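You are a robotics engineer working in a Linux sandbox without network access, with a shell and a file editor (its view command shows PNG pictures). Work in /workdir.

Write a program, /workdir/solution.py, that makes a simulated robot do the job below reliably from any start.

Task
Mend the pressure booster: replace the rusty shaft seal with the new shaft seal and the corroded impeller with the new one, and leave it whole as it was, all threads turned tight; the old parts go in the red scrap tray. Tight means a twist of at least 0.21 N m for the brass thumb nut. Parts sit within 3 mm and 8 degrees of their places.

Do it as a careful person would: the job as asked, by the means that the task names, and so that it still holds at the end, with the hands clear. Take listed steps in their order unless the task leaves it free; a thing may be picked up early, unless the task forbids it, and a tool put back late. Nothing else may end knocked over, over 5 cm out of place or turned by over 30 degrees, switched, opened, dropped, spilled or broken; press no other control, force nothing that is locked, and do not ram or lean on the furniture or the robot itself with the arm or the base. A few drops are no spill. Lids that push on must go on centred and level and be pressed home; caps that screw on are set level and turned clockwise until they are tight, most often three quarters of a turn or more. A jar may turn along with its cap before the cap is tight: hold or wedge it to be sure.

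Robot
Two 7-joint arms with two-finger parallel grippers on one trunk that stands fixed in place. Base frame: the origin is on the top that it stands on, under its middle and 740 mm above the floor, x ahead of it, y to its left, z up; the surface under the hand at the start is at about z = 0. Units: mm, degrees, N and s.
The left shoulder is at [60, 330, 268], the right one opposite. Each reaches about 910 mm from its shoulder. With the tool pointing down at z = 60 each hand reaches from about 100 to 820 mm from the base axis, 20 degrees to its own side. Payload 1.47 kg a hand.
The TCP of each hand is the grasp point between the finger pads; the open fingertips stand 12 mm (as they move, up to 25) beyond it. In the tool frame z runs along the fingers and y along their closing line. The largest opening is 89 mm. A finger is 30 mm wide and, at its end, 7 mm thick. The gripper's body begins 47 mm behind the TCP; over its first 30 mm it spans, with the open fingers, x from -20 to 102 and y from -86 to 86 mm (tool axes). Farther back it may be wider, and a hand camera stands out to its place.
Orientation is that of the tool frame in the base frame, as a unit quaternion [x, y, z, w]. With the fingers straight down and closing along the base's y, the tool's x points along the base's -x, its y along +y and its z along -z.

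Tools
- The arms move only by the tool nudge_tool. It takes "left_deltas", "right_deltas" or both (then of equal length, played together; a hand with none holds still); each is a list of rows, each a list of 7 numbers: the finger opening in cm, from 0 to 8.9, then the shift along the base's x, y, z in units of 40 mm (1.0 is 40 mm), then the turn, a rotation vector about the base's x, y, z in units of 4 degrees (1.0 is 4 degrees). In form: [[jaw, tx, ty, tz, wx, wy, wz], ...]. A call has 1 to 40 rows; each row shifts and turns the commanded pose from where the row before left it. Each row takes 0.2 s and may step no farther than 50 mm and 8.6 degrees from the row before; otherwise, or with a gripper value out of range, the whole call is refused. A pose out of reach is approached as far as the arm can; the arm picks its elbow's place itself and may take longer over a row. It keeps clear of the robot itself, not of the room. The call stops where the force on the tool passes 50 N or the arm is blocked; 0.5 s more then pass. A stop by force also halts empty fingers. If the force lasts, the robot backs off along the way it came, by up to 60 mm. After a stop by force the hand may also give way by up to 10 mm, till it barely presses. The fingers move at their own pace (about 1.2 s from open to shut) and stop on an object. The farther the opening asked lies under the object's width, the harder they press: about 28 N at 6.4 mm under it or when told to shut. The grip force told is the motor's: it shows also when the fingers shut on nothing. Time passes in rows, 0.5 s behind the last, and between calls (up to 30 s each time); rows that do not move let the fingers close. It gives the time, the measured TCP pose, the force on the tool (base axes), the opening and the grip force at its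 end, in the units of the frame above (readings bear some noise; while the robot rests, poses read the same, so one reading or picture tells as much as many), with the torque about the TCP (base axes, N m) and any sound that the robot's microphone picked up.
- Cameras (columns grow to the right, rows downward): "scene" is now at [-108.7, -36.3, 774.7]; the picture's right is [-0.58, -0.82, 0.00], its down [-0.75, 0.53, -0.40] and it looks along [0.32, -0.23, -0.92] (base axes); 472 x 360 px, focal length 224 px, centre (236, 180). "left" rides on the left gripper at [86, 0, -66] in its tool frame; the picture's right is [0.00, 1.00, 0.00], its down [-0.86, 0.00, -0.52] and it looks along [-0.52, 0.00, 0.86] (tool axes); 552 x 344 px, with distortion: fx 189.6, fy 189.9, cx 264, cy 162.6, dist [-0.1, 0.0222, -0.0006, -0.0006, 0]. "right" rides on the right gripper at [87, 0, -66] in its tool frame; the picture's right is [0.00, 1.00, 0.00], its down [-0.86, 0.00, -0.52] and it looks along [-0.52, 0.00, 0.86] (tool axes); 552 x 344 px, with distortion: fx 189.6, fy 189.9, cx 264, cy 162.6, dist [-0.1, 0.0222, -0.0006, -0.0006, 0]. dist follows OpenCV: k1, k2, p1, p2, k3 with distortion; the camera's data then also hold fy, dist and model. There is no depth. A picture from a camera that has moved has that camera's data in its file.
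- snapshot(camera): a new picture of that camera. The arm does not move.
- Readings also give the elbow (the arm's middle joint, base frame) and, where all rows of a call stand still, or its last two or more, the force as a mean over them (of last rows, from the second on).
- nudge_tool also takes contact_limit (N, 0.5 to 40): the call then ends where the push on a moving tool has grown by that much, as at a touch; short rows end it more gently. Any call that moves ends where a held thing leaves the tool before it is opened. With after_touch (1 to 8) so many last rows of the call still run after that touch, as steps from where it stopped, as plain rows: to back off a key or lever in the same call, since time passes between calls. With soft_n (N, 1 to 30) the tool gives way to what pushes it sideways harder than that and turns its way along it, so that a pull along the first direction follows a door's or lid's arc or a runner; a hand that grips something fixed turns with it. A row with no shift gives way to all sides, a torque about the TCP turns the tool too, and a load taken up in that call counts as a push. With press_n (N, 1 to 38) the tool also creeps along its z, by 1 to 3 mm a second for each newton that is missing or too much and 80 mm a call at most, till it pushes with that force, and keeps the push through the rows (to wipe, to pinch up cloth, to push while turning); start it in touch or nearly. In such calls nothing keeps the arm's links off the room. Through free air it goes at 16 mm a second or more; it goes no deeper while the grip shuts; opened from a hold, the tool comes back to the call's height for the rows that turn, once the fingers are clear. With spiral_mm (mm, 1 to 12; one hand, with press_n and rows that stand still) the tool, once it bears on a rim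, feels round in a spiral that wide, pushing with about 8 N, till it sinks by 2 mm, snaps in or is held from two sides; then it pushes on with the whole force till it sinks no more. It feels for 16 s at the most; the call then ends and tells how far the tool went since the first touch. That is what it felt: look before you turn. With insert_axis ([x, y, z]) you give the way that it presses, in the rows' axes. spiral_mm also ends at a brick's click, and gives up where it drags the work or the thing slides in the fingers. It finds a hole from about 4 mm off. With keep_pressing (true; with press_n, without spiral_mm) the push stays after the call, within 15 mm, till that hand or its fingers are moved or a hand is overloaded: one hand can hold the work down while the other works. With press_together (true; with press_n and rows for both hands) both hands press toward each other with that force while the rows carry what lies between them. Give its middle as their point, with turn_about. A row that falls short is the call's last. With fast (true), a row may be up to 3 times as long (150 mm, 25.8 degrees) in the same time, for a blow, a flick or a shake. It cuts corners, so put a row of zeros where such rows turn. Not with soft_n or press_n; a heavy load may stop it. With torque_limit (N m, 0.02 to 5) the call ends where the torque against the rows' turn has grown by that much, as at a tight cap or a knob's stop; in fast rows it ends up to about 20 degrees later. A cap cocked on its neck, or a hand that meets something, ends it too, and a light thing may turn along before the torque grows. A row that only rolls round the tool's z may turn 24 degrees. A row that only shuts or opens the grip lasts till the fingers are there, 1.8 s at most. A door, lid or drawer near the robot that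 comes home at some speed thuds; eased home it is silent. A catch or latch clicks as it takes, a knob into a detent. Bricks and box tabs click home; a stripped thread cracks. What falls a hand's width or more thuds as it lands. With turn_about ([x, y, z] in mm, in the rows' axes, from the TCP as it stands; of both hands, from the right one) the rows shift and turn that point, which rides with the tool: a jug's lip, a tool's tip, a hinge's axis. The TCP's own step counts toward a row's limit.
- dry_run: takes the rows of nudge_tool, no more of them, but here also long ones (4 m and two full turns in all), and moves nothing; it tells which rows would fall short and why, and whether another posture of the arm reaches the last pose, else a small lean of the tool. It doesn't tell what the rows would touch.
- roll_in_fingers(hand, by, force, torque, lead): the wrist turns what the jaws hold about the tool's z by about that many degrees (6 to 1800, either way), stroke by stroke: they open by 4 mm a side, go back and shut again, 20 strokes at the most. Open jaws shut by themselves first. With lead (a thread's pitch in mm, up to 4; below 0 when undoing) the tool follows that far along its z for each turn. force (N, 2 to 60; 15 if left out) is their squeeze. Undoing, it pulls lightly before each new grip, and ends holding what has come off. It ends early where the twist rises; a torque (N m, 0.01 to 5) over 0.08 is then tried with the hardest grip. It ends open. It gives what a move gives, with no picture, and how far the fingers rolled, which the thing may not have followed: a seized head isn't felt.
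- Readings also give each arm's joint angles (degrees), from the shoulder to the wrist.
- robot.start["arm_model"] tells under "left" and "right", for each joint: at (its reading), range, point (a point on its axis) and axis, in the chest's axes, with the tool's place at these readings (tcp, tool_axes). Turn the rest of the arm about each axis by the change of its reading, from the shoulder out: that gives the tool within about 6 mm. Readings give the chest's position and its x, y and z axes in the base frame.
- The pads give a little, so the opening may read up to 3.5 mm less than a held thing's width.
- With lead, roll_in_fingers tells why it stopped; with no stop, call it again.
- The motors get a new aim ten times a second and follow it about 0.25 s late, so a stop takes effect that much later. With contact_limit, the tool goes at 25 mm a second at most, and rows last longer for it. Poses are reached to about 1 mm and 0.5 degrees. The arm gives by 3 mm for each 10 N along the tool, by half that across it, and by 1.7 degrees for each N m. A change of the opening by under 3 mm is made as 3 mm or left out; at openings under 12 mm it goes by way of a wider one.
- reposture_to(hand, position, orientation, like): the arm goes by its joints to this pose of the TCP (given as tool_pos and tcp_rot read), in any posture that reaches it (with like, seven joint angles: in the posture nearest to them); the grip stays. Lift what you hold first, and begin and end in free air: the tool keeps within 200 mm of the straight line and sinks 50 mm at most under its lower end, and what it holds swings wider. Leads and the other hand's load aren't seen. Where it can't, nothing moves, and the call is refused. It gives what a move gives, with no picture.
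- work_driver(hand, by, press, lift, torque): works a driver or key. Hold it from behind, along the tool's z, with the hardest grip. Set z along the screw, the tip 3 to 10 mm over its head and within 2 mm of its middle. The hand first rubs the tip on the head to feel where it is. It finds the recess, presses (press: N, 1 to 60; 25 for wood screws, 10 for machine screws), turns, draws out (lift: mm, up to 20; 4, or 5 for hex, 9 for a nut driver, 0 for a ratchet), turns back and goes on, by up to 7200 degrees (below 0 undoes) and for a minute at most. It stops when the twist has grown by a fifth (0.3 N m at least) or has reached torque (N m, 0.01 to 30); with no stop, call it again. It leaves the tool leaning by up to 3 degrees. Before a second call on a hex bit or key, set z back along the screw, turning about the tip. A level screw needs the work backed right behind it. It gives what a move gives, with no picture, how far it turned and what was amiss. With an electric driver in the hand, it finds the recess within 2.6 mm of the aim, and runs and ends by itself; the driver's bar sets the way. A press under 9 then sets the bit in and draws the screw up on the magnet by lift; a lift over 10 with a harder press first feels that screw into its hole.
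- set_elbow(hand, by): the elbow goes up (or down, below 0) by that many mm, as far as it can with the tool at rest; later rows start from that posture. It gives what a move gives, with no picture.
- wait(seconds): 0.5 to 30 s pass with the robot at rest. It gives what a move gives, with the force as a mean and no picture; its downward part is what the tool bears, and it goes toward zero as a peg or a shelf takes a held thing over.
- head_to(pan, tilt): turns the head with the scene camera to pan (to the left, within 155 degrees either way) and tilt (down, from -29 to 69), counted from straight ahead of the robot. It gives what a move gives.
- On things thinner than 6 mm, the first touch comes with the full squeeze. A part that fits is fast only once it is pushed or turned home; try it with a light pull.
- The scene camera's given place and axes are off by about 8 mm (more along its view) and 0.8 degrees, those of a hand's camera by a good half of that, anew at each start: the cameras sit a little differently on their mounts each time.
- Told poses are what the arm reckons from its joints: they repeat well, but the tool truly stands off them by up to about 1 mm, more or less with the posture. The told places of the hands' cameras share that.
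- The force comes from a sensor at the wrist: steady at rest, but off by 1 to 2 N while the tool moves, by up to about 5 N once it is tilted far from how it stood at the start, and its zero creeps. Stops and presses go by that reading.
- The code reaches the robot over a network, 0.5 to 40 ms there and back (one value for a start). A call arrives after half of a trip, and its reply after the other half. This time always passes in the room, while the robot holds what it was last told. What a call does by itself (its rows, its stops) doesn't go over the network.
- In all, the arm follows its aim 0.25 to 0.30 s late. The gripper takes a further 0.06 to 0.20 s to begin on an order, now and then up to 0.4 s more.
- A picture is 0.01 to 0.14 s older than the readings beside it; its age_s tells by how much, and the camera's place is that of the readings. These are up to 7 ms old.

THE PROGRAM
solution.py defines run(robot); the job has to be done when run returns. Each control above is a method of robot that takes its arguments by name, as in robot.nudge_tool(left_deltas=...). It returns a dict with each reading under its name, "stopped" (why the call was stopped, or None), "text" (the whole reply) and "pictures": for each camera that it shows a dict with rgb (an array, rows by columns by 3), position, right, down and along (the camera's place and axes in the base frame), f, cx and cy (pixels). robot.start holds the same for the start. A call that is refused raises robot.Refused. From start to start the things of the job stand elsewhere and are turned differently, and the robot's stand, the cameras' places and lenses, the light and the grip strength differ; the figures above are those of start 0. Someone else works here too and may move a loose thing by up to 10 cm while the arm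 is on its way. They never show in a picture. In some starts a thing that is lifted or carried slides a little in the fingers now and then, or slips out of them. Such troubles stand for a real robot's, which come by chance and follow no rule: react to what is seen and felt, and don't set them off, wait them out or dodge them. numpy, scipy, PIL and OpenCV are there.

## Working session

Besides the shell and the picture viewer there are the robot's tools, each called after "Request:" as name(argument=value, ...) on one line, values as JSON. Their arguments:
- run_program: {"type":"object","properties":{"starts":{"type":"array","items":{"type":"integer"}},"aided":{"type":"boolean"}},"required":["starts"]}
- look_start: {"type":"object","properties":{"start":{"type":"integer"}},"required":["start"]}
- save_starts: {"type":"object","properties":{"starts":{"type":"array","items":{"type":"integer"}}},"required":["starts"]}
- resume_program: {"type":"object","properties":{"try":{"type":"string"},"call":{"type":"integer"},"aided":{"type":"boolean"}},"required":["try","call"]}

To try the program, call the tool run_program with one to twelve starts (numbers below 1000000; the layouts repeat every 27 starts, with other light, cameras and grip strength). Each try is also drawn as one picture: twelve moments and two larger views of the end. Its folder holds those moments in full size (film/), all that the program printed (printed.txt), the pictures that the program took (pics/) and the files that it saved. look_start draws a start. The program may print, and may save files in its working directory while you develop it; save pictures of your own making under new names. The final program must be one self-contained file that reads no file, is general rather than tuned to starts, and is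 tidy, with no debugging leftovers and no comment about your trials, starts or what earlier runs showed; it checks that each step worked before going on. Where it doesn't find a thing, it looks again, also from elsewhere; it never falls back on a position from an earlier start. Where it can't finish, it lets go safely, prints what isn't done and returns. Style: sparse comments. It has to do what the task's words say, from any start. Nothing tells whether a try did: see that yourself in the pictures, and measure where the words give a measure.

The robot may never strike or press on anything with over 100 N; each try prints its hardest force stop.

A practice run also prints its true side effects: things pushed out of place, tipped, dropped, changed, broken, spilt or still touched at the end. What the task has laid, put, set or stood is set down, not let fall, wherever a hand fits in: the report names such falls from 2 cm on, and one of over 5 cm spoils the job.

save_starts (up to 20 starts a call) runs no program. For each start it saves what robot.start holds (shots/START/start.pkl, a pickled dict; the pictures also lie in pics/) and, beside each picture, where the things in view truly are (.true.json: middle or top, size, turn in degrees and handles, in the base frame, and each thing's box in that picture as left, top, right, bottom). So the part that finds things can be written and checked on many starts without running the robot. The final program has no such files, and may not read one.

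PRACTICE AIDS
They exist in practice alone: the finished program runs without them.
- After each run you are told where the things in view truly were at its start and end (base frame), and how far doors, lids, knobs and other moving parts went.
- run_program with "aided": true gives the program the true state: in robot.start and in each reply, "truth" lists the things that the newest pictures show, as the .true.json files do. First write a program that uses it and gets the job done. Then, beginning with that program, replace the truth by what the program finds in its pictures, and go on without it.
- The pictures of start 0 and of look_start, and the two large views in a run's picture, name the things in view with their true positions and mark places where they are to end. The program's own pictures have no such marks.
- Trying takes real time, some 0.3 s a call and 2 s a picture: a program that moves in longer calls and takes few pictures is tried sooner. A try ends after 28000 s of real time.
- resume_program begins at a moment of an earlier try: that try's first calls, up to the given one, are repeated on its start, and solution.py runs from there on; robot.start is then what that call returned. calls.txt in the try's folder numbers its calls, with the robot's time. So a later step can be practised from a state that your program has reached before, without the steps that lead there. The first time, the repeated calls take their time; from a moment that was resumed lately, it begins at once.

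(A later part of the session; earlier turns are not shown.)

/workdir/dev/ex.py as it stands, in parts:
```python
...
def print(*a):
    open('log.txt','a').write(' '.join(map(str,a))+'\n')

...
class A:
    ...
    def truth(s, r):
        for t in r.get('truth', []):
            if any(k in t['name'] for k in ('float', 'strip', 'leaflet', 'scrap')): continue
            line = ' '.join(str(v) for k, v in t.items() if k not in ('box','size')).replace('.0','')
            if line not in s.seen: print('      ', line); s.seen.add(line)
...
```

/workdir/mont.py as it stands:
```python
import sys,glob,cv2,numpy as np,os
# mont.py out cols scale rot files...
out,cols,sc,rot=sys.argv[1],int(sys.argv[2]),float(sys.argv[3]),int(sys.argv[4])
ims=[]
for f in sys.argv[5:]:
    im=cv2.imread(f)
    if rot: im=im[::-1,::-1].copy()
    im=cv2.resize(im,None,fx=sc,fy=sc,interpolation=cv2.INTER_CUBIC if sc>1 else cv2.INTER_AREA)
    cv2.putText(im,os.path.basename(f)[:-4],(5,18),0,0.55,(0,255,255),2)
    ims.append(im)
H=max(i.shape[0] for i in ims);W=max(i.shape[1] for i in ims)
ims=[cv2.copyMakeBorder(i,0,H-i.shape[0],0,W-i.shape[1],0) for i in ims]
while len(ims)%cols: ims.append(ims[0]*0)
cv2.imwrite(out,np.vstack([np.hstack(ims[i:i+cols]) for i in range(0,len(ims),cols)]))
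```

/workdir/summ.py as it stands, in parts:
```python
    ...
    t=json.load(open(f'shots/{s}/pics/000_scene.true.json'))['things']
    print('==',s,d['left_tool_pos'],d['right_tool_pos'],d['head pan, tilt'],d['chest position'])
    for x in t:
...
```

Request:
run_program(starts=[28,29,31,32,33,35,36,37,38,39,40,41], aided=true)

```text
start 28: the program ran to its end; ended at 32 s after 21 calls; force stops 0; side effects: none; picture: runs/021_start28/film.png
truly, at the start (base frame, mm): new shaft seal middle [228.0, 27.0, 11.0], turned -150.0 degrees; new impeller middle [176.0, 145.0, 10.0], turned 157.0 degrees; booster casing middle [147.0, -120.0, 152.0], turned -90.0 degrees; brass thumb nut middle [210.0, -120.0, 172.0], turned -90.0 degrees; brass thumb nut middle [120.0, -65.0, 172.0], turned -90.0 degrees; brass thumb nut middle [120.0, -175.0, 172.0], turned -90.0 degrees; booster leaflet middle [443.0, 161.0, 133.0], turned -93.0 degrees; blue float middle [378.0, -340.0, 21.0], turned -79.0 degrees; grey nozzle strip middle [378.0, -620.0, 8.0], turned -76.0 degrees
truly, at the end (base frame, mm): new shaft seal middle [228.0, 27.0, 11.0], turned -150.0 degrees; new impeller middle [176.0, 145.0, 10.0], turned 157.0 degrees; booster casing middle [147.0, -120.0, 152.0], turned -90.0 degrees; brass thumb nut middle [210.0, -120.0, 172.0], turned -90.0 degrees; brass thumb nut middle [120.0, -65.0, 172.0], turned -90.0 degrees; brass thumb nut middle [120.0, -175.0, 172.0], turned -90.0 degrees; booster leaflet middle [443.0, 161.0, 133.0], turned -93.0 degrees

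start 29: the program ran to its end; ended at 33 s after 21 calls; force stops 0; side effects: none; picture: runs/021_start29/film.png
truly, at the start (base frame, mm): new shaft seal middle [271.0, 332.0, 11.0], turned -15.0 degrees; new impeller middle [152.0, 24.0, 10.0], turned 147.0 degrees; booster casing middle [147.0, 180.0, 152.0], turned -90.0 degrees; brass thumb nut middle [210.0, 180.0, 172.0], turned -90.0 degrees; brass thumb nut middle [120.0, 235.0, 172.0], turned -90.0 degrees; brass thumb nut middle [120.0, 125.0, 172.0], turned -90.0 degrees; pump scrap top [200.0, -203.0, 4.0], turned -101.0 degrees; booster leaflet middle [455.0, 421.0, 133.0], turned -91.0 degrees; blue float middle [378.0, -40.0, 21.0], turned -79.0 degrees
truly, at the end (base frame, mm): new shaft seal middle [271.0, 332.0, 11.0], turned -15.0 degrees; new impeller middle [152.0, 24.0, 10.0], turned 147.0 degrees; booster casing middle [147.0, 180.0, 152.0], turned -90.0 degrees; brass thumb nut middle [210.0, 180.0, 172.0], turned -90.0 degrees; brass thumb nut middle [120.0, 235.0, 172.0], turned -90.0 degrees; brass thumb nut middle [120.0, 125.0, 172.0], turned -90.0 degrees; pump scrap top [200.0, -203.0, 4.0], turned -101.0 degrees; blue float middle [378.0, -40.0, 21.0], turned -79.0 degrees; red scrap tray middle [200.0, -203.0, 14.0], turned -101.0 degrees

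start 31: the program ran to its end; ended at 33 s after 21 calls; force stops 0; side effects: none; picture: runs/021_start31/film.png
truly, at the start (base frame, mm): new shaft seal middle [126.0, -145.0, 11.0], turned 91.0 degrees; new impeller middle [136.0, -60.0, 10.0], turned 30.0 degrees; booster casing middle [153.0, 120.0, 152.0], turned 90.0 degrees; brass thumb nut middle [90.0, 120.0, 172.0], turned 90.0 degrees; brass thumb nut middle [180.0, 65.0, 172.0], turned 90.0 degrees; brass thumb nut middle [180.0, 175.0, 172.0], turned 90.0 degrees; pump scrap top [241.0, 492.0, 4.0], turned 121.0 degrees; red scrap tray middle [241.0, 492.0, 14.0], turned 121.0 degrees
truly, at the end (base frame, mm): new shaft seal middle [126.0, -145.0, 11.0], turned 91.0 degrees; new impeller middle [136.0, -60.0, 10.0], turned 30.0 degrees; booster casing middle [153.0, 120.0, 152.0], turned 90.0 degrees; brass thumb nut middle [90.0, 120.0, 172.0], turned 90.0 degrees; brass thumb nut middle [180.0, 65.0, 172.0], turned 90.0 degrees; brass thumb nut middle [180.0, 175.0, 172.0], turned 90.0 degrees; pump scrap top [241.0, 492.0, 4.0], turned 121.0 degrees

start 32: the program ran to its end; ended at 33 s after 21 calls; force stops 0; side effects: none; picture: runs/021_start32/film.png
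truly, at the start (base frame, mm): new impeller middle [274.0, 341.0, 10.0], turned -9.0 degrees; booster casing middle [147.0, 180.0, 152.0], turned -90.0 degrees; brass thumb nut middle [210.0, 180.0, 172.0], turned -90.0 degrees; brass thumb nut middle [120.0, 235.0, 172.0], turned -90.0 degrees; brass thumb nut middle [120.0, 125.0, 172.0], turned -90.0 degrees; pump scrap top [208.0, -179.0, 4.0], turned -93.0 degrees; blue float middle [378.0, -40.0, 21.0], turned -79.0 degrees; booster leaflet middle [465.0, 414.0, 133.0], turned -89.0 degrees; blue nozzle strip middle [478.0, 100.0, 8.0], turned -92.0 degrees; red scrap tray middle [208.0, -179.0, 14.0], turned -93.0 degrees
truly, at the end (base frame, mm): new shaft seal middle [78.0, 22.0, 11.0], turned 13.0 degrees; new impeller middle [274.0, 341.0, 10.0], turned -9.0 degrees; booster casing middle [147.0, 180.0, 152.0], turned -90.0 degrees; brass thumb nut middle [210.0, 180.0, 172.0], turned -90.0 degrees; brass thumb nut middle [120.0, 235.0, 172.0], turned -90.0 degrees; brass thumb nut middle [120.0, 125.0, 172.0], turned -90.0 degrees; pump scrap top [208.0, -179.0, 4.0], turned -93.0 degrees; blue float middle [378.0, -40.0, 21.0], turned -79.0 degrees; red scrap tray middle [208.0, -179.0, 14.0], turned -93.0 degrees

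start 33: the program ran to its end; ended at 29 s after 21 calls; force stops 0; side effects: none; picture: runs/021_start33/film.png
truly, at the start (base frame, mm): new shaft seal middle [121.0, 44.0, 11.0], turned -18.0 degrees; new impeller middle [4.0, 166.0, 10.0], turned 146.0 degrees; booster casing middle [147.0, -120.0, 152.0], turned -90.0 degrees; brass thumb nut middle [210.0, -120.0, 172.0], turned -90.0 degrees; brass thumb nut middle [120.0, -65.0, 172.0], turned -90.0 degrees; brass thumb nut middle [120.0, -175.0, 172.0], turned -90.0 degrees; pump scrap top [176.0, -480.0, 4.0], turned -84.0 degrees; blue float middle [378.0, -340.0, 21.0], turned -79.0 degrees; booster leaflet middle [328.0, 238.0, 133.0], turned -95.0 degrees; blue nozzle strip middle [478.0, -200.0, 8.0], turned -92.0 degrees
truly, at the end (base frame, mm): new shaft seal middle [121.0, 44.0, 11.0], turned -18.0 degrees; new impeller middle [4.0, 166.0, 10.0], turned 146.0 degrees; booster casing middle [147.0, -120.0, 152.0], turned -90.0 degrees; brass thumb nut middle [210.0, -120.0, 172.0], turned -90.0 degrees; brass thumb nut middle [120.0, -65.0, 172.0], turned -90.0 degrees; brass thumb nut middle [120.0, -175.0, 172.0], turned -90.0 degrees; pump scrap top [176.0, -480.0, 4.0], turned -84.0 degrees; booster leaflet middle [328.0, 238.0, 133.0], turned -95.0 degrees

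start 35: the program ran to its end; ended at 32 s after 21 calls; force stops 0; side effects: none; picture: runs/021_start35/film.png
truly, at the start (base frame, mm): new shaft seal middle [275.0, 150.0, 11.0], turned -173.0 degrees; new impeller middle [240.0, 325.0, 10.0], turned -26.0 degrees; booster casing middle [147.0, 80.0, 152.0], turned -90.0 degrees; brass thumb nut middle [210.0, 80.0, 172.0], turned -90.0 degrees; brass thumb nut middle [120.0, 135.0, 172.0], turned -90.0 degrees; brass thumb nut middle [120.0, 25.0, 172.0], turned -90.0 degrees; pump scrap top [178.0, -149.0, 4.0], turned -78.0 degrees; booster leaflet middle [443.0, 337.0, 133.0], turned -95.0 degrees; blue float middle [378.0, -140.0, 21.0], turned -79.0 degrees; blue nozzle strip middle [478.0, 0.0, 8.0], turned -92.0 degrees
truly, at the end (base frame, mm): new shaft seal middle [275.0, 150.0, 11.0], turned -173.0 degrees; new impeller middle [240.0, 325.0, 10.0], turned -26.0 degrees; booster casing middle [147.0, 80.0, 152.0], turned -90.0 degrees; brass thumb nut middle [210.0, 80.0, 172.0], turned -90.0 degrees; brass thumb nut middle [120.0, 135.0, 172.0], turned -90.0 degrees; brass thumb nut middle [120.0, 25.0, 172.0], turned -90.0 degrees; pump scrap top [178.0, -149.0, 4.0], turned -78.0 degrees; red scrap tray middle [178.0, -149.0, 14.0], turned -78.0 degrees; blue float middle [378.0, -140.0, 21.0], turned -79.0 degrees

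start 36: the program ran to its end; ended at 32 s after 21 calls; force stops 0; side effects: none; picture: runs/021_start36/film.png
truly, at the start (base frame, mm): new shaft seal middle [111.0, 24.0, 11.0], turned 146.0 degrees; new impeller middle [218.0, 412.0, 10.0], turned 73.0 degrees; booster casing middle [147.0, 180.0, 152.0], turned -90.0 degrees; brass thumb nut middle [210.0, 180.0, 172.0], turned -90.0 degrees; brass thumb nut middle [120.0, 235.0, 172.0], turned -90.0 degrees; brass thumb nut middle [120.0, 125.0, 172.0], turned -90.0 degrees; pump scrap top [220.0, -205.0, 4.0], turned -89.0 degrees; booster leaflet middle [432.0, 448.0, 133.0], turned -74.0 degrees; blue float middle [378.0, -40.0, 21.0], turned -79.0 degrees; blue nozzle strip middle [478.0, 100.0, 8.0], turned -92.0 degrees
truly, at the end (base frame, mm): new shaft seal middle [111.0, 24.0, 11.0], turned 146.0 degrees; new impeller middle [218.0, 412.0, 10.0], turned 73.0 degrees; booster casing middle [147.0, 180.0, 152.0], turned -90.0 degrees; brass thumb nut middle [210.0, 180.0, 172.0], turned -90.0 degrees; brass thumb nut middle [120.0, 235.0, 172.0], turned -90.0 degrees; brass thumb nut middle [120.0, 125.0, 172.0], turned -90.0 degrees; pump scrap top [220.0, -205.0, 4.0], turned -89.0 degrees; blue float middle [378.0, -40.0, 21.0], turned -79.0 degrees; red scrap tray middle [220.0, -205.0, 14.0], turned -89.0 degrees

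start 37: the program ran to its end; ended at 32 s after 21 calls; force stops 0; side effects: none; picture: runs/021_start37/film.png
truly, at the start (base frame, mm): new impeller middle [185.0, 225.0, 10.0], turned 136.0 degrees; booster casing middle [147.0, -120.0, 152.0], turned -90.0 degrees; brass thumb nut middle [210.0, -120.0, 172.0], turned -90.0 degrees; brass thumb nut middle [120.0, -65.0, 172.0], turned -90.0 degrees; brass thumb nut middle [120.0, -175.0, 172.0], turned -90.0 degrees; booster leaflet middle [415.0, 143.0, 133.0], turned -79.0 degrees; blue nozzle strip middle [478.0, -200.0, 8.0], turned -92.0 degrees; blue float middle [378.0, -340.0, 21.0], turned -79.0 degrees
truly, at the end (base frame, mm): new shaft seal middle [78.0, 28.0, 11.0], turned 104.0 degrees; new impeller middle [185.0, 225.0, 10.0], turned 136.0 degrees; booster casing middle [147.0, -120.0, 152.0], turned -90.0 degrees; brass thumb nut middle [210.0, -120.0, 172.0], turned -90.0 degrees; brass thumb nut middle [120.0, -65.0, 172.0], turned -90.0 degrees; brass thumb nut middle [120.0, -175.0, 172.0], turned -90.0 degrees; booster leaflet middle [415.0, 143.0, 133.0], turned -79.0 degrees

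start 38: the program ran to its end; ended at 32 s after 21 calls; force stops 0; side effects: none; picture: runs/021_start38/film.png
truly, at the start (base frame, mm): new shaft seal middle [270.0, -84.0, 11.0], turned -178.0 degrees; new impeller middle [79.0, 91.0, 10.0], turned 10.0 degrees; booster casing middle [97.0, -170.0, 152.0], turned -90.0 degrees; brass thumb nut middle [160.0, -170.0, 172.0], turned -90.0 degrees; brass thumb nut middle [70.0, -115.0, 172.0], turned -90.0 degrees; booster leaflet middle [422.0, 76.0, 133.0], turned -83.0 degrees; blue float middle [328.0, -390.0, 21.0], turned -79.0 degrees; blue nozzle strip middle [428.0, -250.0, 8.0], turned -92.0 degrees
truly, at the end (base frame, mm): new shaft seal middle [270.0, -84.0, 11.0], turned -178.0 degrees; new impeller middle [79.0, 91.0, 10.0], turned 10.0 degrees; booster casing middle [97.0, -170.0, 152.0], turned -90.0 degrees; brass thumb nut middle [160.0, -170.0, 172.0], turned -90.0 degrees; brass thumb nut middle [70.0, -115.0, 172.0], turned -90.0 degrees; brass thumb nut middle [70.0, -225.0, 172.0], turned -90.0 degrees; booster leaflet middle [422.0, 76.0, 133.0], turned -83.0 degrees

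start 39: the program ran to its end; ended at 32 s after 21 calls; force stops 0; side effects: none; picture: runs/021_start39/film.png
truly, at the start (base frame, mm): new shaft seal middle [231.0, -159.0, 11.0], turned -76.0 degrees; new impeller middle [126.0, 21.0, 10.0], turned -40.0 degrees; booster casing middle [97.0, -170.0, 152.0], turned -90.0 degrees; brass thumb nut middle [160.0, -170.0, 172.0], turned -90.0 degrees; brass thumb nut middle [70.0, -115.0, 172.0], turned -90.0 degrees; brass thumb nut middle [70.0, -225.0, 172.0], turned -90.0 degrees; pump scrap top [17.0, -528.0, 4.0], turned -120.0 degrees; booster leaflet middle [427.0, 72.0, 133.0], turned -83.0 degrees; blue float middle [328.0, -390.0, 21.0], turned -79.0 degrees; blue nozzle strip middle [428.0, -250.0, 8.0], turned -92.0 degrees
truly, at the end (base frame, mm): new shaft seal middle [231.0, -159.0, 11.0], turned -76.0 degrees; new impeller middle [126.0, 21.0, 10.0], turned -40.0 degrees; booster casing middle [97.0, -170.0, 152.0], turned -90.0 degrees; brass thumb nut middle [160.0, -170.0, 172.0], turned -90.0 degrees; brass thumb nut middle [70.0, -115.0, 172.0], turned -90.0 degrees; brass thumb nut middle [70.0, -225.0, 172.0], turned -90.0 degrees; booster leaflet middle [427.0, 72.0, 133.0], turned -83.0 degrees

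start 40: the program ran to its end; ended at 31 s after 21 calls; force stops 0; side effects: none; picture: runs/021_start40/film.png
truly, at the start (base frame, mm): new shaft seal middle [265.0, -6.0, 11.0], turned 75.0 degrees; new impeller middle [187.0, 125.0, 10.0], turned -143.0 degrees; booster casing middle [147.0, -120.0, 152.0], turned -90.0 degrees; brass thumb nut middle [210.0, -120.0, 172.0], turned -90.0 degrees; brass thumb nut middle [120.0, -65.0, 172.0], turned -90.0 degrees; brass thumb nut middle [120.0, -175.0, 172.0], turned -90.0 degrees; pump scrap top [50.0, -514.0, 4.0], turned -101.0 degrees; booster leaflet middle [406.0, 139.0, 133.0], turned -89.0 degrees; grey nozzle strip middle [378.0, -620.0, 8.0], turned -76.0 degrees; blue nozzle strip middle [478.0, -200.0, 8.0], turned -92.0 degrees; blue float middle [378.0, -340.0, 21.0], turned -79.0 degrees
truly, at the end (base frame, mm): new shaft seal middle [265.0, -6.0, 11.0], turned 75.0 degrees; new impeller middle [187.0, 125.0, 10.0], turned -143.0 degrees; booster casing middle [147.0, -120.0, 152.0], turned -90.0 degrees; brass thumb nut middle [210.0, -120.0, 172.0], turned -90.0 degrees; brass thumb nut middle [120.0, -65.0, 172.0], turned -90.0 degrees; brass thumb nut middle [120.0, -175.0, 172.0], turned -90.0 degrees; booster leaflet middle [406.0, 139.0, 133.0], turned -89.0 degrees

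start 41: the program ran to its end; ended at 32 s after 21 calls; force stops 0; side effects: none; picture: runs/021_start41/film.png
truly, at the start (base frame, mm): new shaft seal middle [236.0, 17.0, 11.0], turned 133.0 degrees; new impeller middle [78.0, 152.0, 10.0], turned 142.0 degrees; booster casing middle [147.0, -120.0, 152.0], turned -90.0 degrees; brass thumb nut middle [210.0, -120.0, 172.0], turned -90.0 degrees; brass thumb nut middle [120.0, -65.0, 172.0], turned -90.0 degrees; brass thumb nut middle [120.0, -175.0, 172.0], turned -90.0 degrees; pump scrap top [109.0, -520.0, 4.0], turned -72.0 degrees; booster leaflet middle [421.0, 157.0, 133.0], turned -86.0 degrees; blue float middle [378.0, -340.0, 21.0], turned -79.0 degrees; blue nozzle strip middle [478.0, -200.0, 8.0], turned -92.0 degrees
truly, at the end (base frame, mm): new shaft seal middle [236.0, 17.0, 11.0], turned 133.0 degrees; new impeller middle [78.0, 152.0, 10.0], turned 142.0 degrees; booster casing middle [147.0, -120.0, 152.0], turned -90.0 degrees; brass thumb nut middle [210.0, -120.0, 172.0], turned -90.0 degrees; brass thumb nut middle [120.0, -65.0, 172.0], turned -90.0 degrees; brass thumb nut middle [120.0, -175.0, 172.0], turned -90.0 degrees; pump scrap top [109.0, -520.0, 4.0], turned -72.0 degrees; booster leaflet middle [421.0, 157.0, 133.0], turned -86.0 degrees
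```

Request:
run_program(starts=[42,43,44,45,46,47,48,49,50,51,52,53], aided=true)

```text
start 42: the program ran to its end; ended at 29 s after 21 calls; force stops 0; side effects: none; picture: runs/022_start42/film.png
truly, at the start (base frame, mm): new shaft seal middle [270.0, -75.0, 11.0], turned 172.0 degrees; new impeller middle [184.0, -273.0, 10.0], turned 67.0 degrees; booster casing middle [153.0, -80.0, 152.0], turned 90.0 degrees; brass thumb nut middle [90.0, -80.0, 172.0], turned 90.0 degrees; brass thumb nut middle [180.0, -135.0, 172.0], turned 90.0 degrees; brass thumb nut middle [180.0, -25.0, 172.0], turned 90.0 degrees; pump scrap top [144.0, 152.0, 4.0], turned 99.0 degrees
truly, at the end (base frame, mm): new shaft seal middle [270.0, -75.0, 11.0], turned 172.0 degrees; new impeller middle [184.0, -273.0, 10.0], turned 67.0 degrees; booster casing middle [153.0, -80.0, 152.0], turned 90.0 degrees; brass thumb nut middle [90.0, -80.0, 172.0], turned 90.0 degrees; brass thumb nut middle [180.0, -135.0, 172.0], turned 90.0 degrees; brass thumb nut middle [180.0, -25.0, 172.0], turned 90.0 degrees; pump scrap top [144.0, 152.0, 4.0], turned 99.0 degrees; red scrap tray middle [144.0, 152.0, 14.0], turned 99.0 degrees

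start 43: the program ran to its end; ended at 33 s after 21 calls; force stops 0; side effects: none; picture: runs/022_start43/film.png
truly, at the start (base frame, mm): new shaft seal middle [73.0, -57.0, 11.0], turned -86.0 degrees; new impeller middle [179.0, 31.0, 10.0], turned -69.0 degrees; booster casing middle [97.0, -170.0, 152.0], turned -90.0 degrees; brass thumb nut middle [160.0, -170.0, 172.0], turned -90.0 degrees; brass thumb nut middle [70.0, -115.0, 172.0], turned -90.0 degrees; brass thumb nut middle [70.0, -225.0, 172.0], turned -90.0 degrees; pump scrap top [-8.0, -553.0, 4.0], turned -82.0 degrees; booster leaflet middle [386.0, 64.0, 133.0], turned -93.0 degrees; blue float middle [328.0, -390.0, 21.0], turned -79.0 degrees; grey nozzle strip middle [328.0, -670.0, 8.0], turned -76.0 degrees
truly, at the end (base frame, mm): new shaft seal middle [73.0, -57.0, 11.0], turned -86.0 degrees; new impeller middle [179.0, 31.0, 10.0], turned -69.0 degrees; booster casing middle [97.0, -170.0, 152.0], turned -90.0 degrees; brass thumb nut middle [160.0, -170.0, 172.0], turned -90.0 degrees; brass thumb nut middle [70.0, -115.0, 172.0], turned -90.0 degrees; brass thumb nut middle [70.0, -225.0, 172.0], turned -90.0 degrees; booster leaflet middle [386.0, 64.0, 133.0], turned -93.0 degrees

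start 44: the program ran to its end; ended at 33 s after 21 calls; force stops 0; side effects: none; picture: runs/022_start44/film.png
truly, at the start (base frame, mm): new shaft seal middle [30.0, 189.0, 11.0], turned 41.0 degrees; new impeller middle [254.0, 325.0, 10.0], turned -59.0 degrees; booster casing middle [147.0, 180.0, 152.0], turned -90.0 degrees; brass thumb nut middle [210.0, 180.0, 172.0], turned -90.0 degrees; brass thumb nut middle [120.0, 235.0, 172.0], turned -90.0 degrees; brass thumb nut middle [120.0, 125.0, 172.0], turned -90.0 degrees; pump scrap top [218.0, -162.0, 4.0], turned -118.0 degrees; blue float middle [378.0, -40.0, 21.0], turned -79.0 degrees; booster leaflet middle [451.0, 416.0, 133.0], turned -84.0 degrees; blue nozzle strip middle [478.0, 100.0, 8.0], turned -92.0 degrees
truly, at the end (base frame, mm): new shaft seal middle [30.0, 189.0, 11.0], turned 41.0 degrees; new impeller middle [254.0, 325.0, 10.0], turned -59.0 degrees; booster casing middle [147.0, 180.0, 152.0], turned -90.0 degrees; brass thumb nut middle [210.0, 180.0, 172.0], turned -90.0 degrees; brass thumb nut middle [120.0, 235.0, 172.0], turned -90.0 degrees; brass thumb nut middle [120.0, 125.0, 172.0], turned -90.0 degrees; pump scrap top [218.0, -162.0, 4.0], turned -118.0 degrees; red scrap tray middle [218.0, -162.0, 14.0], turned -118.0 degrees; blue float middle [378.0, -40.0, 21.0], turned -79.0 degrees

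start 45: the program ran to its end; ended at 34 s after 21 calls; force stops 0; side effects: none; picture: runs/022_start45/film.png
truly, at the start (base frame, mm): new shaft seal middle [198.0, 363.0, 11.0], turned 67.0 degrees; new impeller middle [293.0, 111.0, 10.0], turned -3.0 degrees; booster casing middle [147.0, 180.0, 152.0], turned -90.0 degrees; brass thumb nut middle [210.0, 180.0, 172.0], turned -90.0 degrees; brass thumb nut middle [120.0, 235.0, 172.0], turned -90.0 degrees; brass thumb nut middle [120.0, 125.0, 172.0], turned -90.0 degrees; pump scrap top [231.0, -182.0, 4.0], turned -77.0 degrees; booster leaflet middle [360.0, 529.0, 133.0], turned -88.0 degrees; blue float middle [378.0, -40.0, 21.0], turned -79.0 degrees; blue nozzle strip middle [478.0, 100.0, 8.0], turned -92.0 degrees
truly, at the end (base frame, mm): new shaft seal middle [198.0, 363.0, 11.0], turned 67.0 degrees; new impeller middle [293.0, 111.0, 10.0], turned -3.0 degrees; booster casing middle [147.0, 180.0, 152.0], turned -90.0 degrees; brass thumb nut middle [210.0, 180.0, 172.0], turned -90.0 degrees; brass thumb nut middle [120.0, 235.0, 172.0], turned -90.0 degrees; brass thumb nut middle [120.0, 125.0, 172.0], turned -90.0 degrees; pump scrap top [231.0, -182.0, 4.0], turned -77.0 degrees; blue float middle [378.0, -40.0, 21.0], turned -79.0 degrees; red scrap tray middle [231.0, -182.0, 14.0], turned -77.0 degrees

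start 46: the program ran to its end; ended at 33 s after 21 calls; force stops 0; side effects: none; picture: runs/022_start46/film.png
truly, at the start (base frame, mm): new shaft seal middle [302.0, 122.0, 11.0], turned 171.0 degrees; new impeller middle [172.0, 384.0, 10.0], turned 177.0 degrees; booster casing middle [147.0, 180.0, 152.0], turned -90.0 degrees; brass thumb nut middle [210.0, 180.0, 172.0], turned -90.0 degrees; brass thumb nut middle [120.0, 235.0, 172.0], turned -90.0 degrees; brass thumb nut middle [120.0, 125.0, 172.0], turned -90.0 degrees; pump scrap top [101.0, -183.0, 4.0], turned -96.0 degrees; booster leaflet middle [354.0, 494.0, 133.0], turned -83.0 degrees; blue float middle [378.0, -40.0, 21.0], turned -79.0 degrees; blue nozzle strip middle [478.0, 100.0, 8.0], turned -92.0 degrees
truly, at the end (base frame, mm): new shaft seal middle [302.0, 122.0, 11.0], turned 171.0 degrees; new impeller middle [172.0, 384.0, 10.0], turned 177.0 degrees; booster casing middle [147.0, 180.0, 152.0], turned -90.0 degrees; brass thumb nut middle [210.0, 180.0, 172.0], turned -90.0 degrees; brass thumb nut middle [120.0, 235.0, 172.0], turned -90.0 degrees; brass thumb nut middle [120.0, 125.0, 172.0], turned -90.0 degrees; pump scrap top [101.0, -183.0, 4.0], turned -96.0 degrees; blue float middle [378.0, -40.0, 21.0], turned -79.0 degrees; red scrap tray middle [101.0, -183.0, 14.0], turned -96.0 degrees

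start 47: the program ran to its end; ended at 31 s after 21 calls; force stops 0; side effects: none; picture: runs/022_start47/film.png
truly, at the start (base frame, mm): new shaft seal middle [43.0, 198.0, 11.0], turned 150.0 degrees; new impeller middle [226.0, 49.0, 10.0], turned -32.0 degrees; booster casing middle [147.0, -120.0, 152.0], turned -90.0 degrees; brass thumb nut middle [210.0, -120.0, 172.0], turned -90.0 degrees; brass thumb nut middle [120.0, -65.0, 172.0], turned -90.0 degrees; brass thumb nut middle [120.0, -175.0, 172.0], turned -90.0 degrees; pump scrap top [187.0, -495.0, 4.0], turned -108.0 degrees; blue float middle [378.0, -340.0, 21.0], turned -79.0 degrees; red scrap tray middle [187.0, -495.0, 14.0], turned -108.0 degrees; grey nozzle strip middle [378.0, -620.0, 8.0], turned -76.0 degrees
truly, at the end (base frame, mm): new shaft seal middle [43.0, 198.0, 11.0], turned 150.0 degrees; new impeller middle [226.0, 49.0, 10.0], turned -32.0 degrees; booster casing middle [147.0, -120.0, 152.0], turned -90.0 degrees; brass thumb nut middle [210.0, -120.0, 172.0], turned -90.0 degrees; brass thumb nut middle [120.0, -65.0, 172.0], turned -90.0 degrees; brass thumb nut middle [120.0, -175.0, 172.0], turned -90.0 degrees; pump scrap top [187.0, -495.0, 4.0], turned -108.0 degrees; booster leaflet middle [445.0, 170.0, 133.0], turned -97.0 degrees

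start 48: the program ran to its end; ended at 32 s after 21 calls; force stops 0; side effects: none; picture: runs/022_start48/film.png
truly, at the start (base frame, mm): new shaft seal middle [166.0, 42.0, 11.0], turned 34.0 degrees; new impeller middle [318.0, -207.0, 10.0], turned -174.0 degrees; booster casing middle [147.0, -120.0, 152.0], turned -90.0 degrees; brass thumb nut middle [210.0, -120.0, 172.0], turned -90.0 degrees; brass thumb nut middle [120.0, -65.0, 172.0], turned -90.0 degrees; brass thumb nut middle [120.0, -175.0, 172.0], turned -90.0 degrees; pump scrap top [177.0, -523.0, 4.0], turned -122.0 degrees; booster leaflet middle [435.0, 139.0, 133.0], turned -75.0 degrees; blue nozzle strip middle [478.0, -200.0, 8.0], turned -92.0 degrees
truly, at the end (base frame, mm): new shaft seal middle [166.0, 42.0, 11.0], turned 34.0 degrees; new impeller middle [318.0, -207.0, 10.0], turned -174.0 degrees; booster casing middle [147.0, -120.0, 152.0], turned -90.0 degrees; brass thumb nut middle [210.0, -120.0, 172.0], turned -90.0 degrees; brass thumb nut middle [120.0, -65.0, 172.0], turned -90.0 degrees; brass thumb nut middle [120.0, -175.0, 172.0], turned -90.0 degrees; pump scrap top [177.0, -523.0, 4.0], turned -122.0 degrees; booster leaflet middle [435.0, 139.0, 133.0], turned -75.0 degrees

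start 49: the program ran to its end; ended at 33 s after 21 calls; force stops 0; side effects: none; picture: runs/022_start49/film.png
truly, at the start (base frame, mm): new shaft seal middle [91.0, 49.0, 11.0], turned -37.0 degrees; new impeller middle [206.0, -58.0, 10.0], turned 106.0 degrees; booster casing middle [97.0, -170.0, 152.0], turned -90.0 degrees; brass thumb nut middle [160.0, -170.0, 172.0], turned -90.0 degrees; brass thumb nut middle [70.0, -115.0, 172.0], turned -90.0 degrees; booster leaflet middle [427.0, 70.0, 133.0], turned -95.0 degrees; blue float middle [328.0, -390.0, 21.0], turned -79.0 degrees; blue nozzle strip middle [428.0, -250.0, 8.0], turned -92.0 degrees
truly, at the end (base frame, mm): new shaft seal middle [91.0, 49.0, 11.0], turned -37.0 degrees; new impeller middle [206.0, -58.0, 10.0], turned 106.0 degrees; booster casing middle [97.0, -170.0, 152.0], turned -90.0 degrees; brass thumb nut middle [160.0, -170.0, 172.0], turned -90.0 degrees; brass thumb nut middle [70.0, -115.0, 172.0], turned -90.0 degrees; brass thumb nut middle [70.0, -225.0, 172.0], turned -90.0 degrees; booster leaflet middle [427.0, 70.0, 133.0], turned -95.0 degrees

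start 50: the program ran to its end; ended at 34 s after 21 calls; force stops 0; side effects: none; picture: runs/022_start50/film.png
truly, at the start (base frame, mm): new shaft seal middle [217.0, 296.0, 11.0], turned 81.0 degrees; new impeller middle [97.0, 479.0, 10.0], turned -10.0 degrees; booster casing middle [147.0, 180.0, 152.0], turned -90.0 degrees; brass thumb nut middle [210.0, 180.0, 172.0], turned -90.0 degrees; brass thumb nut middle [120.0, 125.0, 172.0], turned -90.0 degrees; pump scrap top [192.0, -95.0, 4.0], turned -95.0 degrees; booster leaflet middle [470.0, 435.0, 133.0], turned -91.0 degrees; blue float middle [378.0, -40.0, 21.0], turned -79.0 degrees
truly, at the end (base frame, mm): new shaft seal middle [217.0, 296.0, 11.0], turned 81.0 degrees; new impeller middle [97.0, 479.0, 10.0], turned -10.0 degrees; booster casing middle [147.0, 180.0, 152.0], turned -90.0 degrees; brass thumb nut middle [210.0, 180.0, 172.0], turned -90.0 degrees; brass thumb nut middle [120.0, 235.0, 172.0], turned -90.0 degrees; brass thumb nut middle [120.0, 125.0, 172.0], turned -90.0 degrees; pump scrap top [192.0, -95.0, 4.0], turned -95.0 degrees; red scrap tray middle [192.0, -95.0, 14.0], turned -95.0 degrees; blue float middle [378.0, -40.0, 21.0], turned -79.0 degrees

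start 51: the program ran to its end; ended at 32 s after 21 calls; force stops 0; side effects: none; picture: runs/022_start51/film.png
truly, at the start (base frame, mm): new shaft seal middle [113.0, -44.0, 11.0], turned 129.0 degrees; new impeller middle [271.0, -312.0, 10.0], turned -12.0 degrees; booster casing middle [153.0, -180.0, 152.0], turned 90.0 degrees; brass thumb nut middle [90.0, -180.0, 172.0], turned 90.0 degrees; brass thumb nut middle [180.0, -235.0, 172.0], turned 90.0 degrees; brass thumb nut middle [180.0, -125.0, 172.0], turned 90.0 degrees; pump scrap top [226.0, 178.0, 4.0], turned 74.0 degrees
truly, at the end (base frame, mm): new shaft seal middle [113.0, -44.0, 11.0], turned 129.0 degrees; new impeller middle [271.0, -312.0, 10.0], turned -12.0 degrees; booster casing middle [153.0, -180.0, 152.0], turned 90.0 degrees; brass thumb nut middle [90.0, -180.0, 172.0], turned 90.0 degrees; brass thumb nut middle [180.0, -235.0, 172.0], turned 90.0 degrees; brass thumb nut middle [180.0, -125.0, 172.0], turned 90.0 degrees; pump scrap top [226.0, 178.0, 4.0], turned 74.0 degrees; red scrap tray middle [226.0, 178.0, 14.0], turned 74.0 degrees

start 52: the program ran to its end; ended at 32 s after 21 calls; force stops 0; side effects: none; picture: runs/022_start52/film.png
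truly, at the start (base frame, mm): new shaft seal middle [110.0, 28.0, 11.0], turned -35.0 degrees; new impeller middle [3.0, 123.0, 10.0], turned 167.0 degrees; booster casing middle [147.0, -120.0, 152.0], turned -90.0 degrees; brass thumb nut middle [210.0, -120.0, 172.0], turned -90.0 degrees; brass thumb nut middle [120.0, -65.0, 172.0], turned -90.0 degrees; brass thumb nut middle [120.0, -175.0, 172.0], turned -90.0 degrees; blue float middle [378.0, -340.0, 21.0], turned -79.0 degrees; booster leaflet middle [393.0, 152.0, 133.0], turned -85.0 degrees; grey nozzle strip middle [378.0, -620.0, 8.0], turned -76.0 degrees
truly, at the end (base frame, mm): new shaft seal middle [110.0, 28.0, 11.0], turned -35.0 degrees; new impeller middle [3.0, 123.0, 10.0], turned 167.0 degrees; booster casing middle [147.0, -120.0, 152.0], turned -90.0 degrees; brass thumb nut middle [210.0, -120.0, 172.0], turned -90.0 degrees; brass thumb nut middle [120.0, -65.0, 172.0], turned -90.0 degrees; brass thumb nut middle [120.0, -175.0, 172.0], turned -90.0 degrees; pump scrap top [137.0, -476.0, 4.0], turned -97.0 degrees; booster leaflet middle [393.0, 152.0, 133.0], turned -85.0 degrees

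start 53: the program ran to its end; ended at 28 s after 21 calls; force stops 0; side effects: none; picture: runs/022_start53/film.png
truly, at the start (base frame, mm): new shaft seal middle [208.0, -30.0, 11.0], turned -148.0 degrees; new impeller middle [293.0, 220.0, 10.0], turned -106.0 degrees; booster casing middle [147.0, 80.0, 152.0], turned -90.0 degrees; brass thumb nut middle [210.0, 80.0, 172.0], turned -90.0 degrees; brass thumb nut middle [120.0, 135.0, 172.0], turned -90.0 degrees; brass thumb nut middle [120.0, 25.0, 172.0], turned -90.0 degrees; pump scrap top [189.0, -167.0, 4.0], turned -115.0 degrees; booster leaflet middle [469.0, 327.0, 133.0], turned -88.0 degrees; blue float middle [378.0, -140.0, 21.0], turned -79.0 degrees; blue nozzle strip middle [478.0, 0.0, 8.0], turned -92.0 degrees
truly, at the end (base frame, mm): new shaft seal middle [208.0, -30.0, 11.0], turned -148.0 degrees; new impeller middle [293.0, 220.0, 10.0], turned -106.0 degrees; booster casing middle [147.0, 80.0, 152.0], turned -90.0 degrees; brass thumb nut middle [210.0, 80.0, 172.0], turned -90.0 degrees; brass thumb nut middle [120.0, 135.0, 172.0], turned -90.0 degrees; brass thumb nut middle [120.0, 25.0, 172.0], turned -90.0 degrees; pump scrap top [189.0, -167.0, 4.0], turned -115.0 degrees; red scrap tray middle [189.0, -167.0, 14.0], turned -115.0 degrees; blue float middle [378.0, -140.0, 21.0], turned -79.0 degrees
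```

```bash
cd /workdir
grep -h -v 'None \[\]$' runs/02[0-2]*/log.txt | grep -v '^[0-9]'; python3 - <<'E'
import json,glob
L={}
for f in glob.glob('runs/02[0-2]_*/truth.json'):
    s=int(f.split('start')[1].split('/')[0])%27; T=json.load(open(f))
    g=lambda k:(T[k].get('centre',T[k].get('top'))[:2]+[T[k]['yaw']]) if k in T else None
    nuts=[v['centre'][:2] for k,v in T.items() if 'nut' in k]
    c=g('booster casing'); c=[c[0]+(1 if c[2]<0 else -1),c[1],c[2]+90]
    L[s]=dict(dir=f[:-11],pump=c,seal=g('new shaft seal'),imp=g('new impeller'),tray=g('pump scrap'),leaf=g('booster leaflet'),flo=g('blue float'),bs=g('blue nozzle strip'),gs=g('grey nozzle strip'))
    names={k.split('[')[0] for k in T}-{'booster casing','brass thumb nut','new shaft seal','new impeller','pump scrap','booster leaflet','blue float','blue nozzle strip','grey nozzle strip','red scrap tray'}
    if names: print(s,names)
json.dump(L,open('dev/layouts.json','w'))
for s in (1,3,4,5,10,14,15,23,24): print(s,L[s])
print([(s,k) for s in L for k in L[s] if L[s][k] is None])
E
```

```text
1 {'dir': 'runs/021_start28', 'pump': [148.0, -120.0, 0.0], 'seal': [228.0, 27.0, -150.0], 'imp': [176.0, 145.0, 157.0], 'tray': [92.0, -483.0, -61.0], 'leaf': [443.0, 161.0, -93.0], 'flo': [378.0, -340.0, -79.0], 'bs': [478.0, -200.0, -92.0], 'gs': [378.0, -620.0, -76.0]}
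3 {'dir': 'runs/020_start30', 'pump': [102.0, 170.0, 180.0], 'seal': [259.0, -124.0, -175.0], 'imp': [103.0, -147.0, 134.0], 'tray': [11.0, 494.0, 88.0], 'leaf': [-182.0, -131.0, 84.0], 'flo': [-128.0, 390.0, 101.0], 'bs': [-228.0, 250.0, 87.0], 'gs': None}
4 {'dir': 'runs/021_start31', 'pump': [152.0, 120.0, 180.0], 'seal': [126.0, -145.0, 91.0], 'imp': [136.0, -60.0, 30.0], 'tray': [241.0, 492.0, 121.0], 'leaf': None, 'flo': [-78.0, 340.0, 101.0], 'bs': [-178.0, 200.0, 88.0], 'gs': None}
5 {'dir': 'runs/021_start32', 'pump': [148.0, 180.0, 0.0], 'seal': [78.0, 22.0, 13.0], 'imp': [274.0, 341.0, -9.0], 'tray': [208.0, -179.0, -93.0], 'leaf': [465.0, 414.0, -89.0], 'flo': [378.0, -40.0, -79.0], 'bs': [478.0, 100.0, -92.0], 'gs': None}
10 {'dir': 'runs/021_start37', 'pump': [148.0, -120.0, 0.0], 'seal': [78.0, 28.0, 104.0], 'imp': [185.0, 225.0, 136.0], 'tray': [58.0, -512.0, -90.0], 'leaf': [415.0, 143.0, -79.0], 'flo': [378.0, -340.0, -79.0], 'bs': [478.0, -200.0, -92.0], 'gs': None}
14 {'dir': 'runs/021_start41', 'pump': [148.0, -120.0, 0.0], 'seal': [236.0, 17.0, 133.0], 'imp': [78.0, 152.0, 142.0], 'tray': [109.0, -520.0, -72.0], 'leaf': [421.0, 157.0, -86.0], 'flo': [378.0, -340.0, -79.0], 'bs': [478.0, -200.0, -92.0], 'gs': None}
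15 {'dir': 'runs/022_start42', 'pump': [152.0, -80.0, 180.0], 'seal': [270.0, -75.0, 172.0], 'imp': [184.0, -273.0, 67.0], 'tray': [144.0, 152.0, 99.0], 'leaf': [-152.0, -325.0, 86.0], 'flo': [-78.0, 140.0, 101.0], 'bs': [-178.0, 0.0, 88.0], 'gs': None}
23 {'dir': 'runs/022_start50', 'pump': [148.0, 180.0, 0.0], 'seal': [217.0, 296.0, 81.0], 'imp': [97.0, 479.0, -10.0], 'tray': [192.0, -95.0, -95.0], 'leaf': [470.0, 435.0, -91.0], 'flo': [378.0, -40.0, -79.0], 'bs': [478.0, 100.0, -92.0], 'gs': None}
24 {'dir': 'runs/022_start51', 'pump': [152.0, -180.0, 180.0], 'seal': [113.0, -44.0, 129.0], 'imp': [271.0, -312.0, -12.0], 'tray': [226.0, 178.0, 74.0], 'leaf': [-171.0, -433.0, 76.0], 'flo': [-78.0, 40.0, 101.0], 'bs': [-178.0, -100.0, 87.0], 'gs': None}
[(24, 'gs'), (10, 'gs'), (8, 'gs'), (21, 'gs'), (26, 'gs'), (14, 'gs'), (15, 'gs'), (7, 'gs'), (23, 'gs'), (6, 'gs'), (17, 'gs'), (12, 'gs'), (3, 'gs'), (9, 'gs'), (19, 'gs'), (5, 'gs'), (22, 'gs'), (11, 'gs'), (2, 'gs'), (18, 'gs'), (4, 'leaf'), (4, 'gs')]
```

```bash
cd /workdir; python3 mont.py v/a.png 3 1 0 $(ls runs/022_start45/pics/*.png | grep -v 000_)
```

```text
(no output)
```

View /workdir/v/a.png

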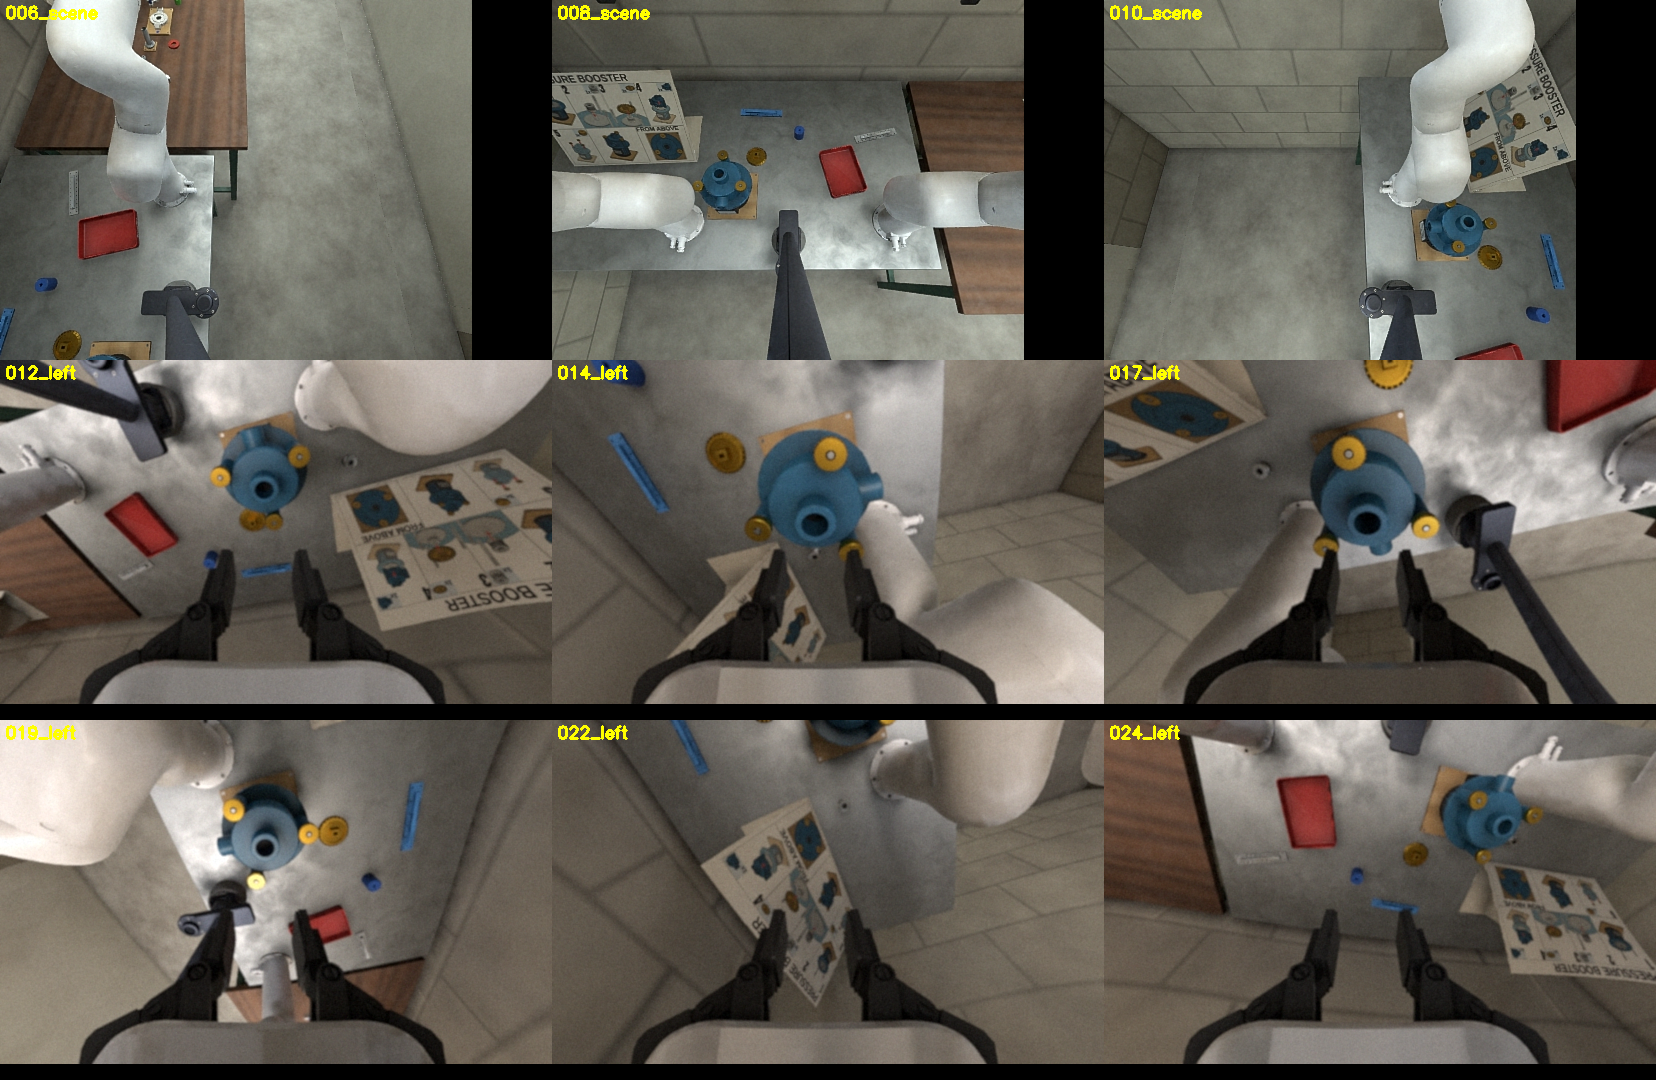

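```bash
cd /workdir; cat > dev/data.py <<'E'
import json,glob,cv2,numpy as np,os
LAY={int(k):v for k,v in json.load(open('/workdir/dev/layouts.json')).items()}
def pic(f):
    d=json.load(open(f[:-4]+'.json'))
    for k in ('position','right','down','along','dist'):
        if k in d: d[k]=np.array(d[k],float)
    d['rgb']=cv2.imread(f)[...,::-1].copy(); d['file']=f
    return d
def files(d,kind='hand',start=False):
    fs=sorted(glob.glob('/workdir/'+d+'/pics/*.png'),key=lambda f:int(os.path.basename(f).split('_')[0]))
    return [f for f in fs if (start or '/000_' not in f) and (('scene' in f)==(kind=='scene'))]
def src(*names):
    return ''.join(open(f).read() for f in sorted(glob.glob('/workdir/src/*.py')) if not names or os.path.basename(f)[0] in names)
def tile(ims,cols,out):
    H=max(i.shape[0] for i in ims);W=max(i.shape[1] for i in ims)
    ims=[cv2.copyMakeBorder(i if i.ndim==3 else np.dstack([i]*3),0,H-i.shape[0]+2,0,W-i.shape[1]+2,0) for i in ims]
    while len(ims)%cols: ims.append(ims[0]*0)
    cv2.imwrite(out,np.vstack([np.hstack(ims[i:i+cols]) for i in range(0,len(ims),cols)]))
def label(im,t):
    im=np.ascontiguousarray(im); cv2.putText(im,str(t),(3,14),0,0.45,(0,255,255),1); return im
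E
cat > /tmp/t.py <<'E'
import sys; sys.path.insert(0,'dev')
from data import *
# sharpness / noise / colour cast per start
for s in range(27):
    p=pic(files(LAY[s]['dir'])[1]); im=p['rgb'].astype(np.float32); g=im.mean(2)
    n=np.median(np.abs(g-cv2.GaussianBlur(g,(0,0),1.5)))*1.48
    gx=np.hypot(cv2.Sobel(g,-1,1,0),cv2.Sobel(g,-1,0,1))/8; b=cv2.GaussianBlur(g,(0,0),2); gb=np.hypot(cv2.Sobel(b,-1,1,0),cv2.Sobel(b,-1,0,1))/8
    q=pic(files(LAY[s]['dir'],'scene')[1])['rgb']
    print(s,np.median(im.reshape(-1,3),0),'noise %.1f sharp %.2f'%(n,np.percentile(gx,99.5)/np.percentile(gb,99.5)),np.median(q.reshape(-1,3),0))
E
python3 /tmp/t.py; python3 - <<'E'
import sys; sys.path.insert(0,'/workdir/dev')
from data import *
def crop(f,x,y,w,sc):
    im=cv2.imread('/workdir/runs/'+f)[::-1,::-1]; return cv2.resize(im[max(0,y-w):y+w,x-w:x+w],None,fx=sc,fy=sc,interpolation=cv2.INTER_CUBIC)
tile([crop('005_start0/pics/014_left.png',281,243,75,3),crop('005_start0/pics/012_left.png',460,285,56,4),crop('014_start0/pics/161_right.png',288,215,75,3),crop('014_start0/pics/183_right.png',288,215,45,5),crop('017_start0/pics/265_right.png',288,185,112,2),crop('017_start0/pics/284_right.png',288,130,45,5)],3,'/workdir/v/a.png')
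E
```

```text
0 [101.  98.  90.] noise 1.6 sharp 2.25 [103. 106.  99.]
1 [93. 85. 75.] noise 2.4 sharp 2.41 [110.  99.  86.]
2 [105. 106. 102.] noise 2.4 sharp 2.14 [93. 86. 76.]
3 [99. 93. 88.] noise 1.1 sharp 1.81 [119. 112. 101.]
4 [89. 85. 76.] noise 1.5 sharp 2.17 [111. 100.  86.]
5 [81. 81. 76.] noise 1.5 sharp 2.31 [116. 102.  89.]
6 [139. 120. 105.] noise 1.3 sharp 2.30 [112. 104.  92.]
7 [84. 81. 71.] noise 1.4 sharp 2.20 [81. 83. 79.]
8 [101.  97.  94.] noise 1.8 sharp 2.25 [109.  97.  84.]
9 [94. 88. 82.] noise 1.3 sharp 2.30 [102.  95.  84.]
10 [120. 112.  97.] noise 1.3 sharp 2.10 [122. 106.  86.]
11 [89. 87. 79.] noise 1.3 sharp 1.93 [90. 85. 73.]
12 [98. 93. 84.] noise 1.6 sharp 2.36 [88. 85. 77.]
13 [93. 89. 88.] noise 1.4 sharp 2.13 [101.  94.  83.]
14 [114. 108.  97.] noise 1.1 sharp 1.81 [120. 115. 102.]
15 [90. 84. 77.] noise 1.4 sharp 2.32 [113. 104.  91.]
16 [89. 85. 78.] noise 1.3 sharp 2.43 [102.  95.  86.]
17 [114. 108. 103.] noise 1.2 sharp 2.55 [116. 107.  96.]
18 [101.  94.  87.] noise 2.2 sharp 1.74 [104. 101.  91.]
19 [89. 81. 73.] noise 1.7 sharp 1.95 [92.  82.5 70. ]
20 [97. 93. 87.] noise 2.2 sharp 1.95 [110. 103.  94.]
21 [111. 103.  91.] noise 1.9 sharp 2.16 [122. 106.  91.]
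22 [89. 87. 81.] noise 1.3 sharp 1.88 [96. 91. 81.]
23 [101.  99.  93.] noise 1.3 sharp 2.42 [81. 76. 68.]
24 [101.  93.  83.] noise 1.6 sharp 2.24 [109.  96.  87.]
25 [103.  98.  92.] noise 1.2 sharp 2.37 [119. 115. 106.]
26 [102. 102.  97.] noise 1.1 sharp 2.07 [126. 118. 106.]
```

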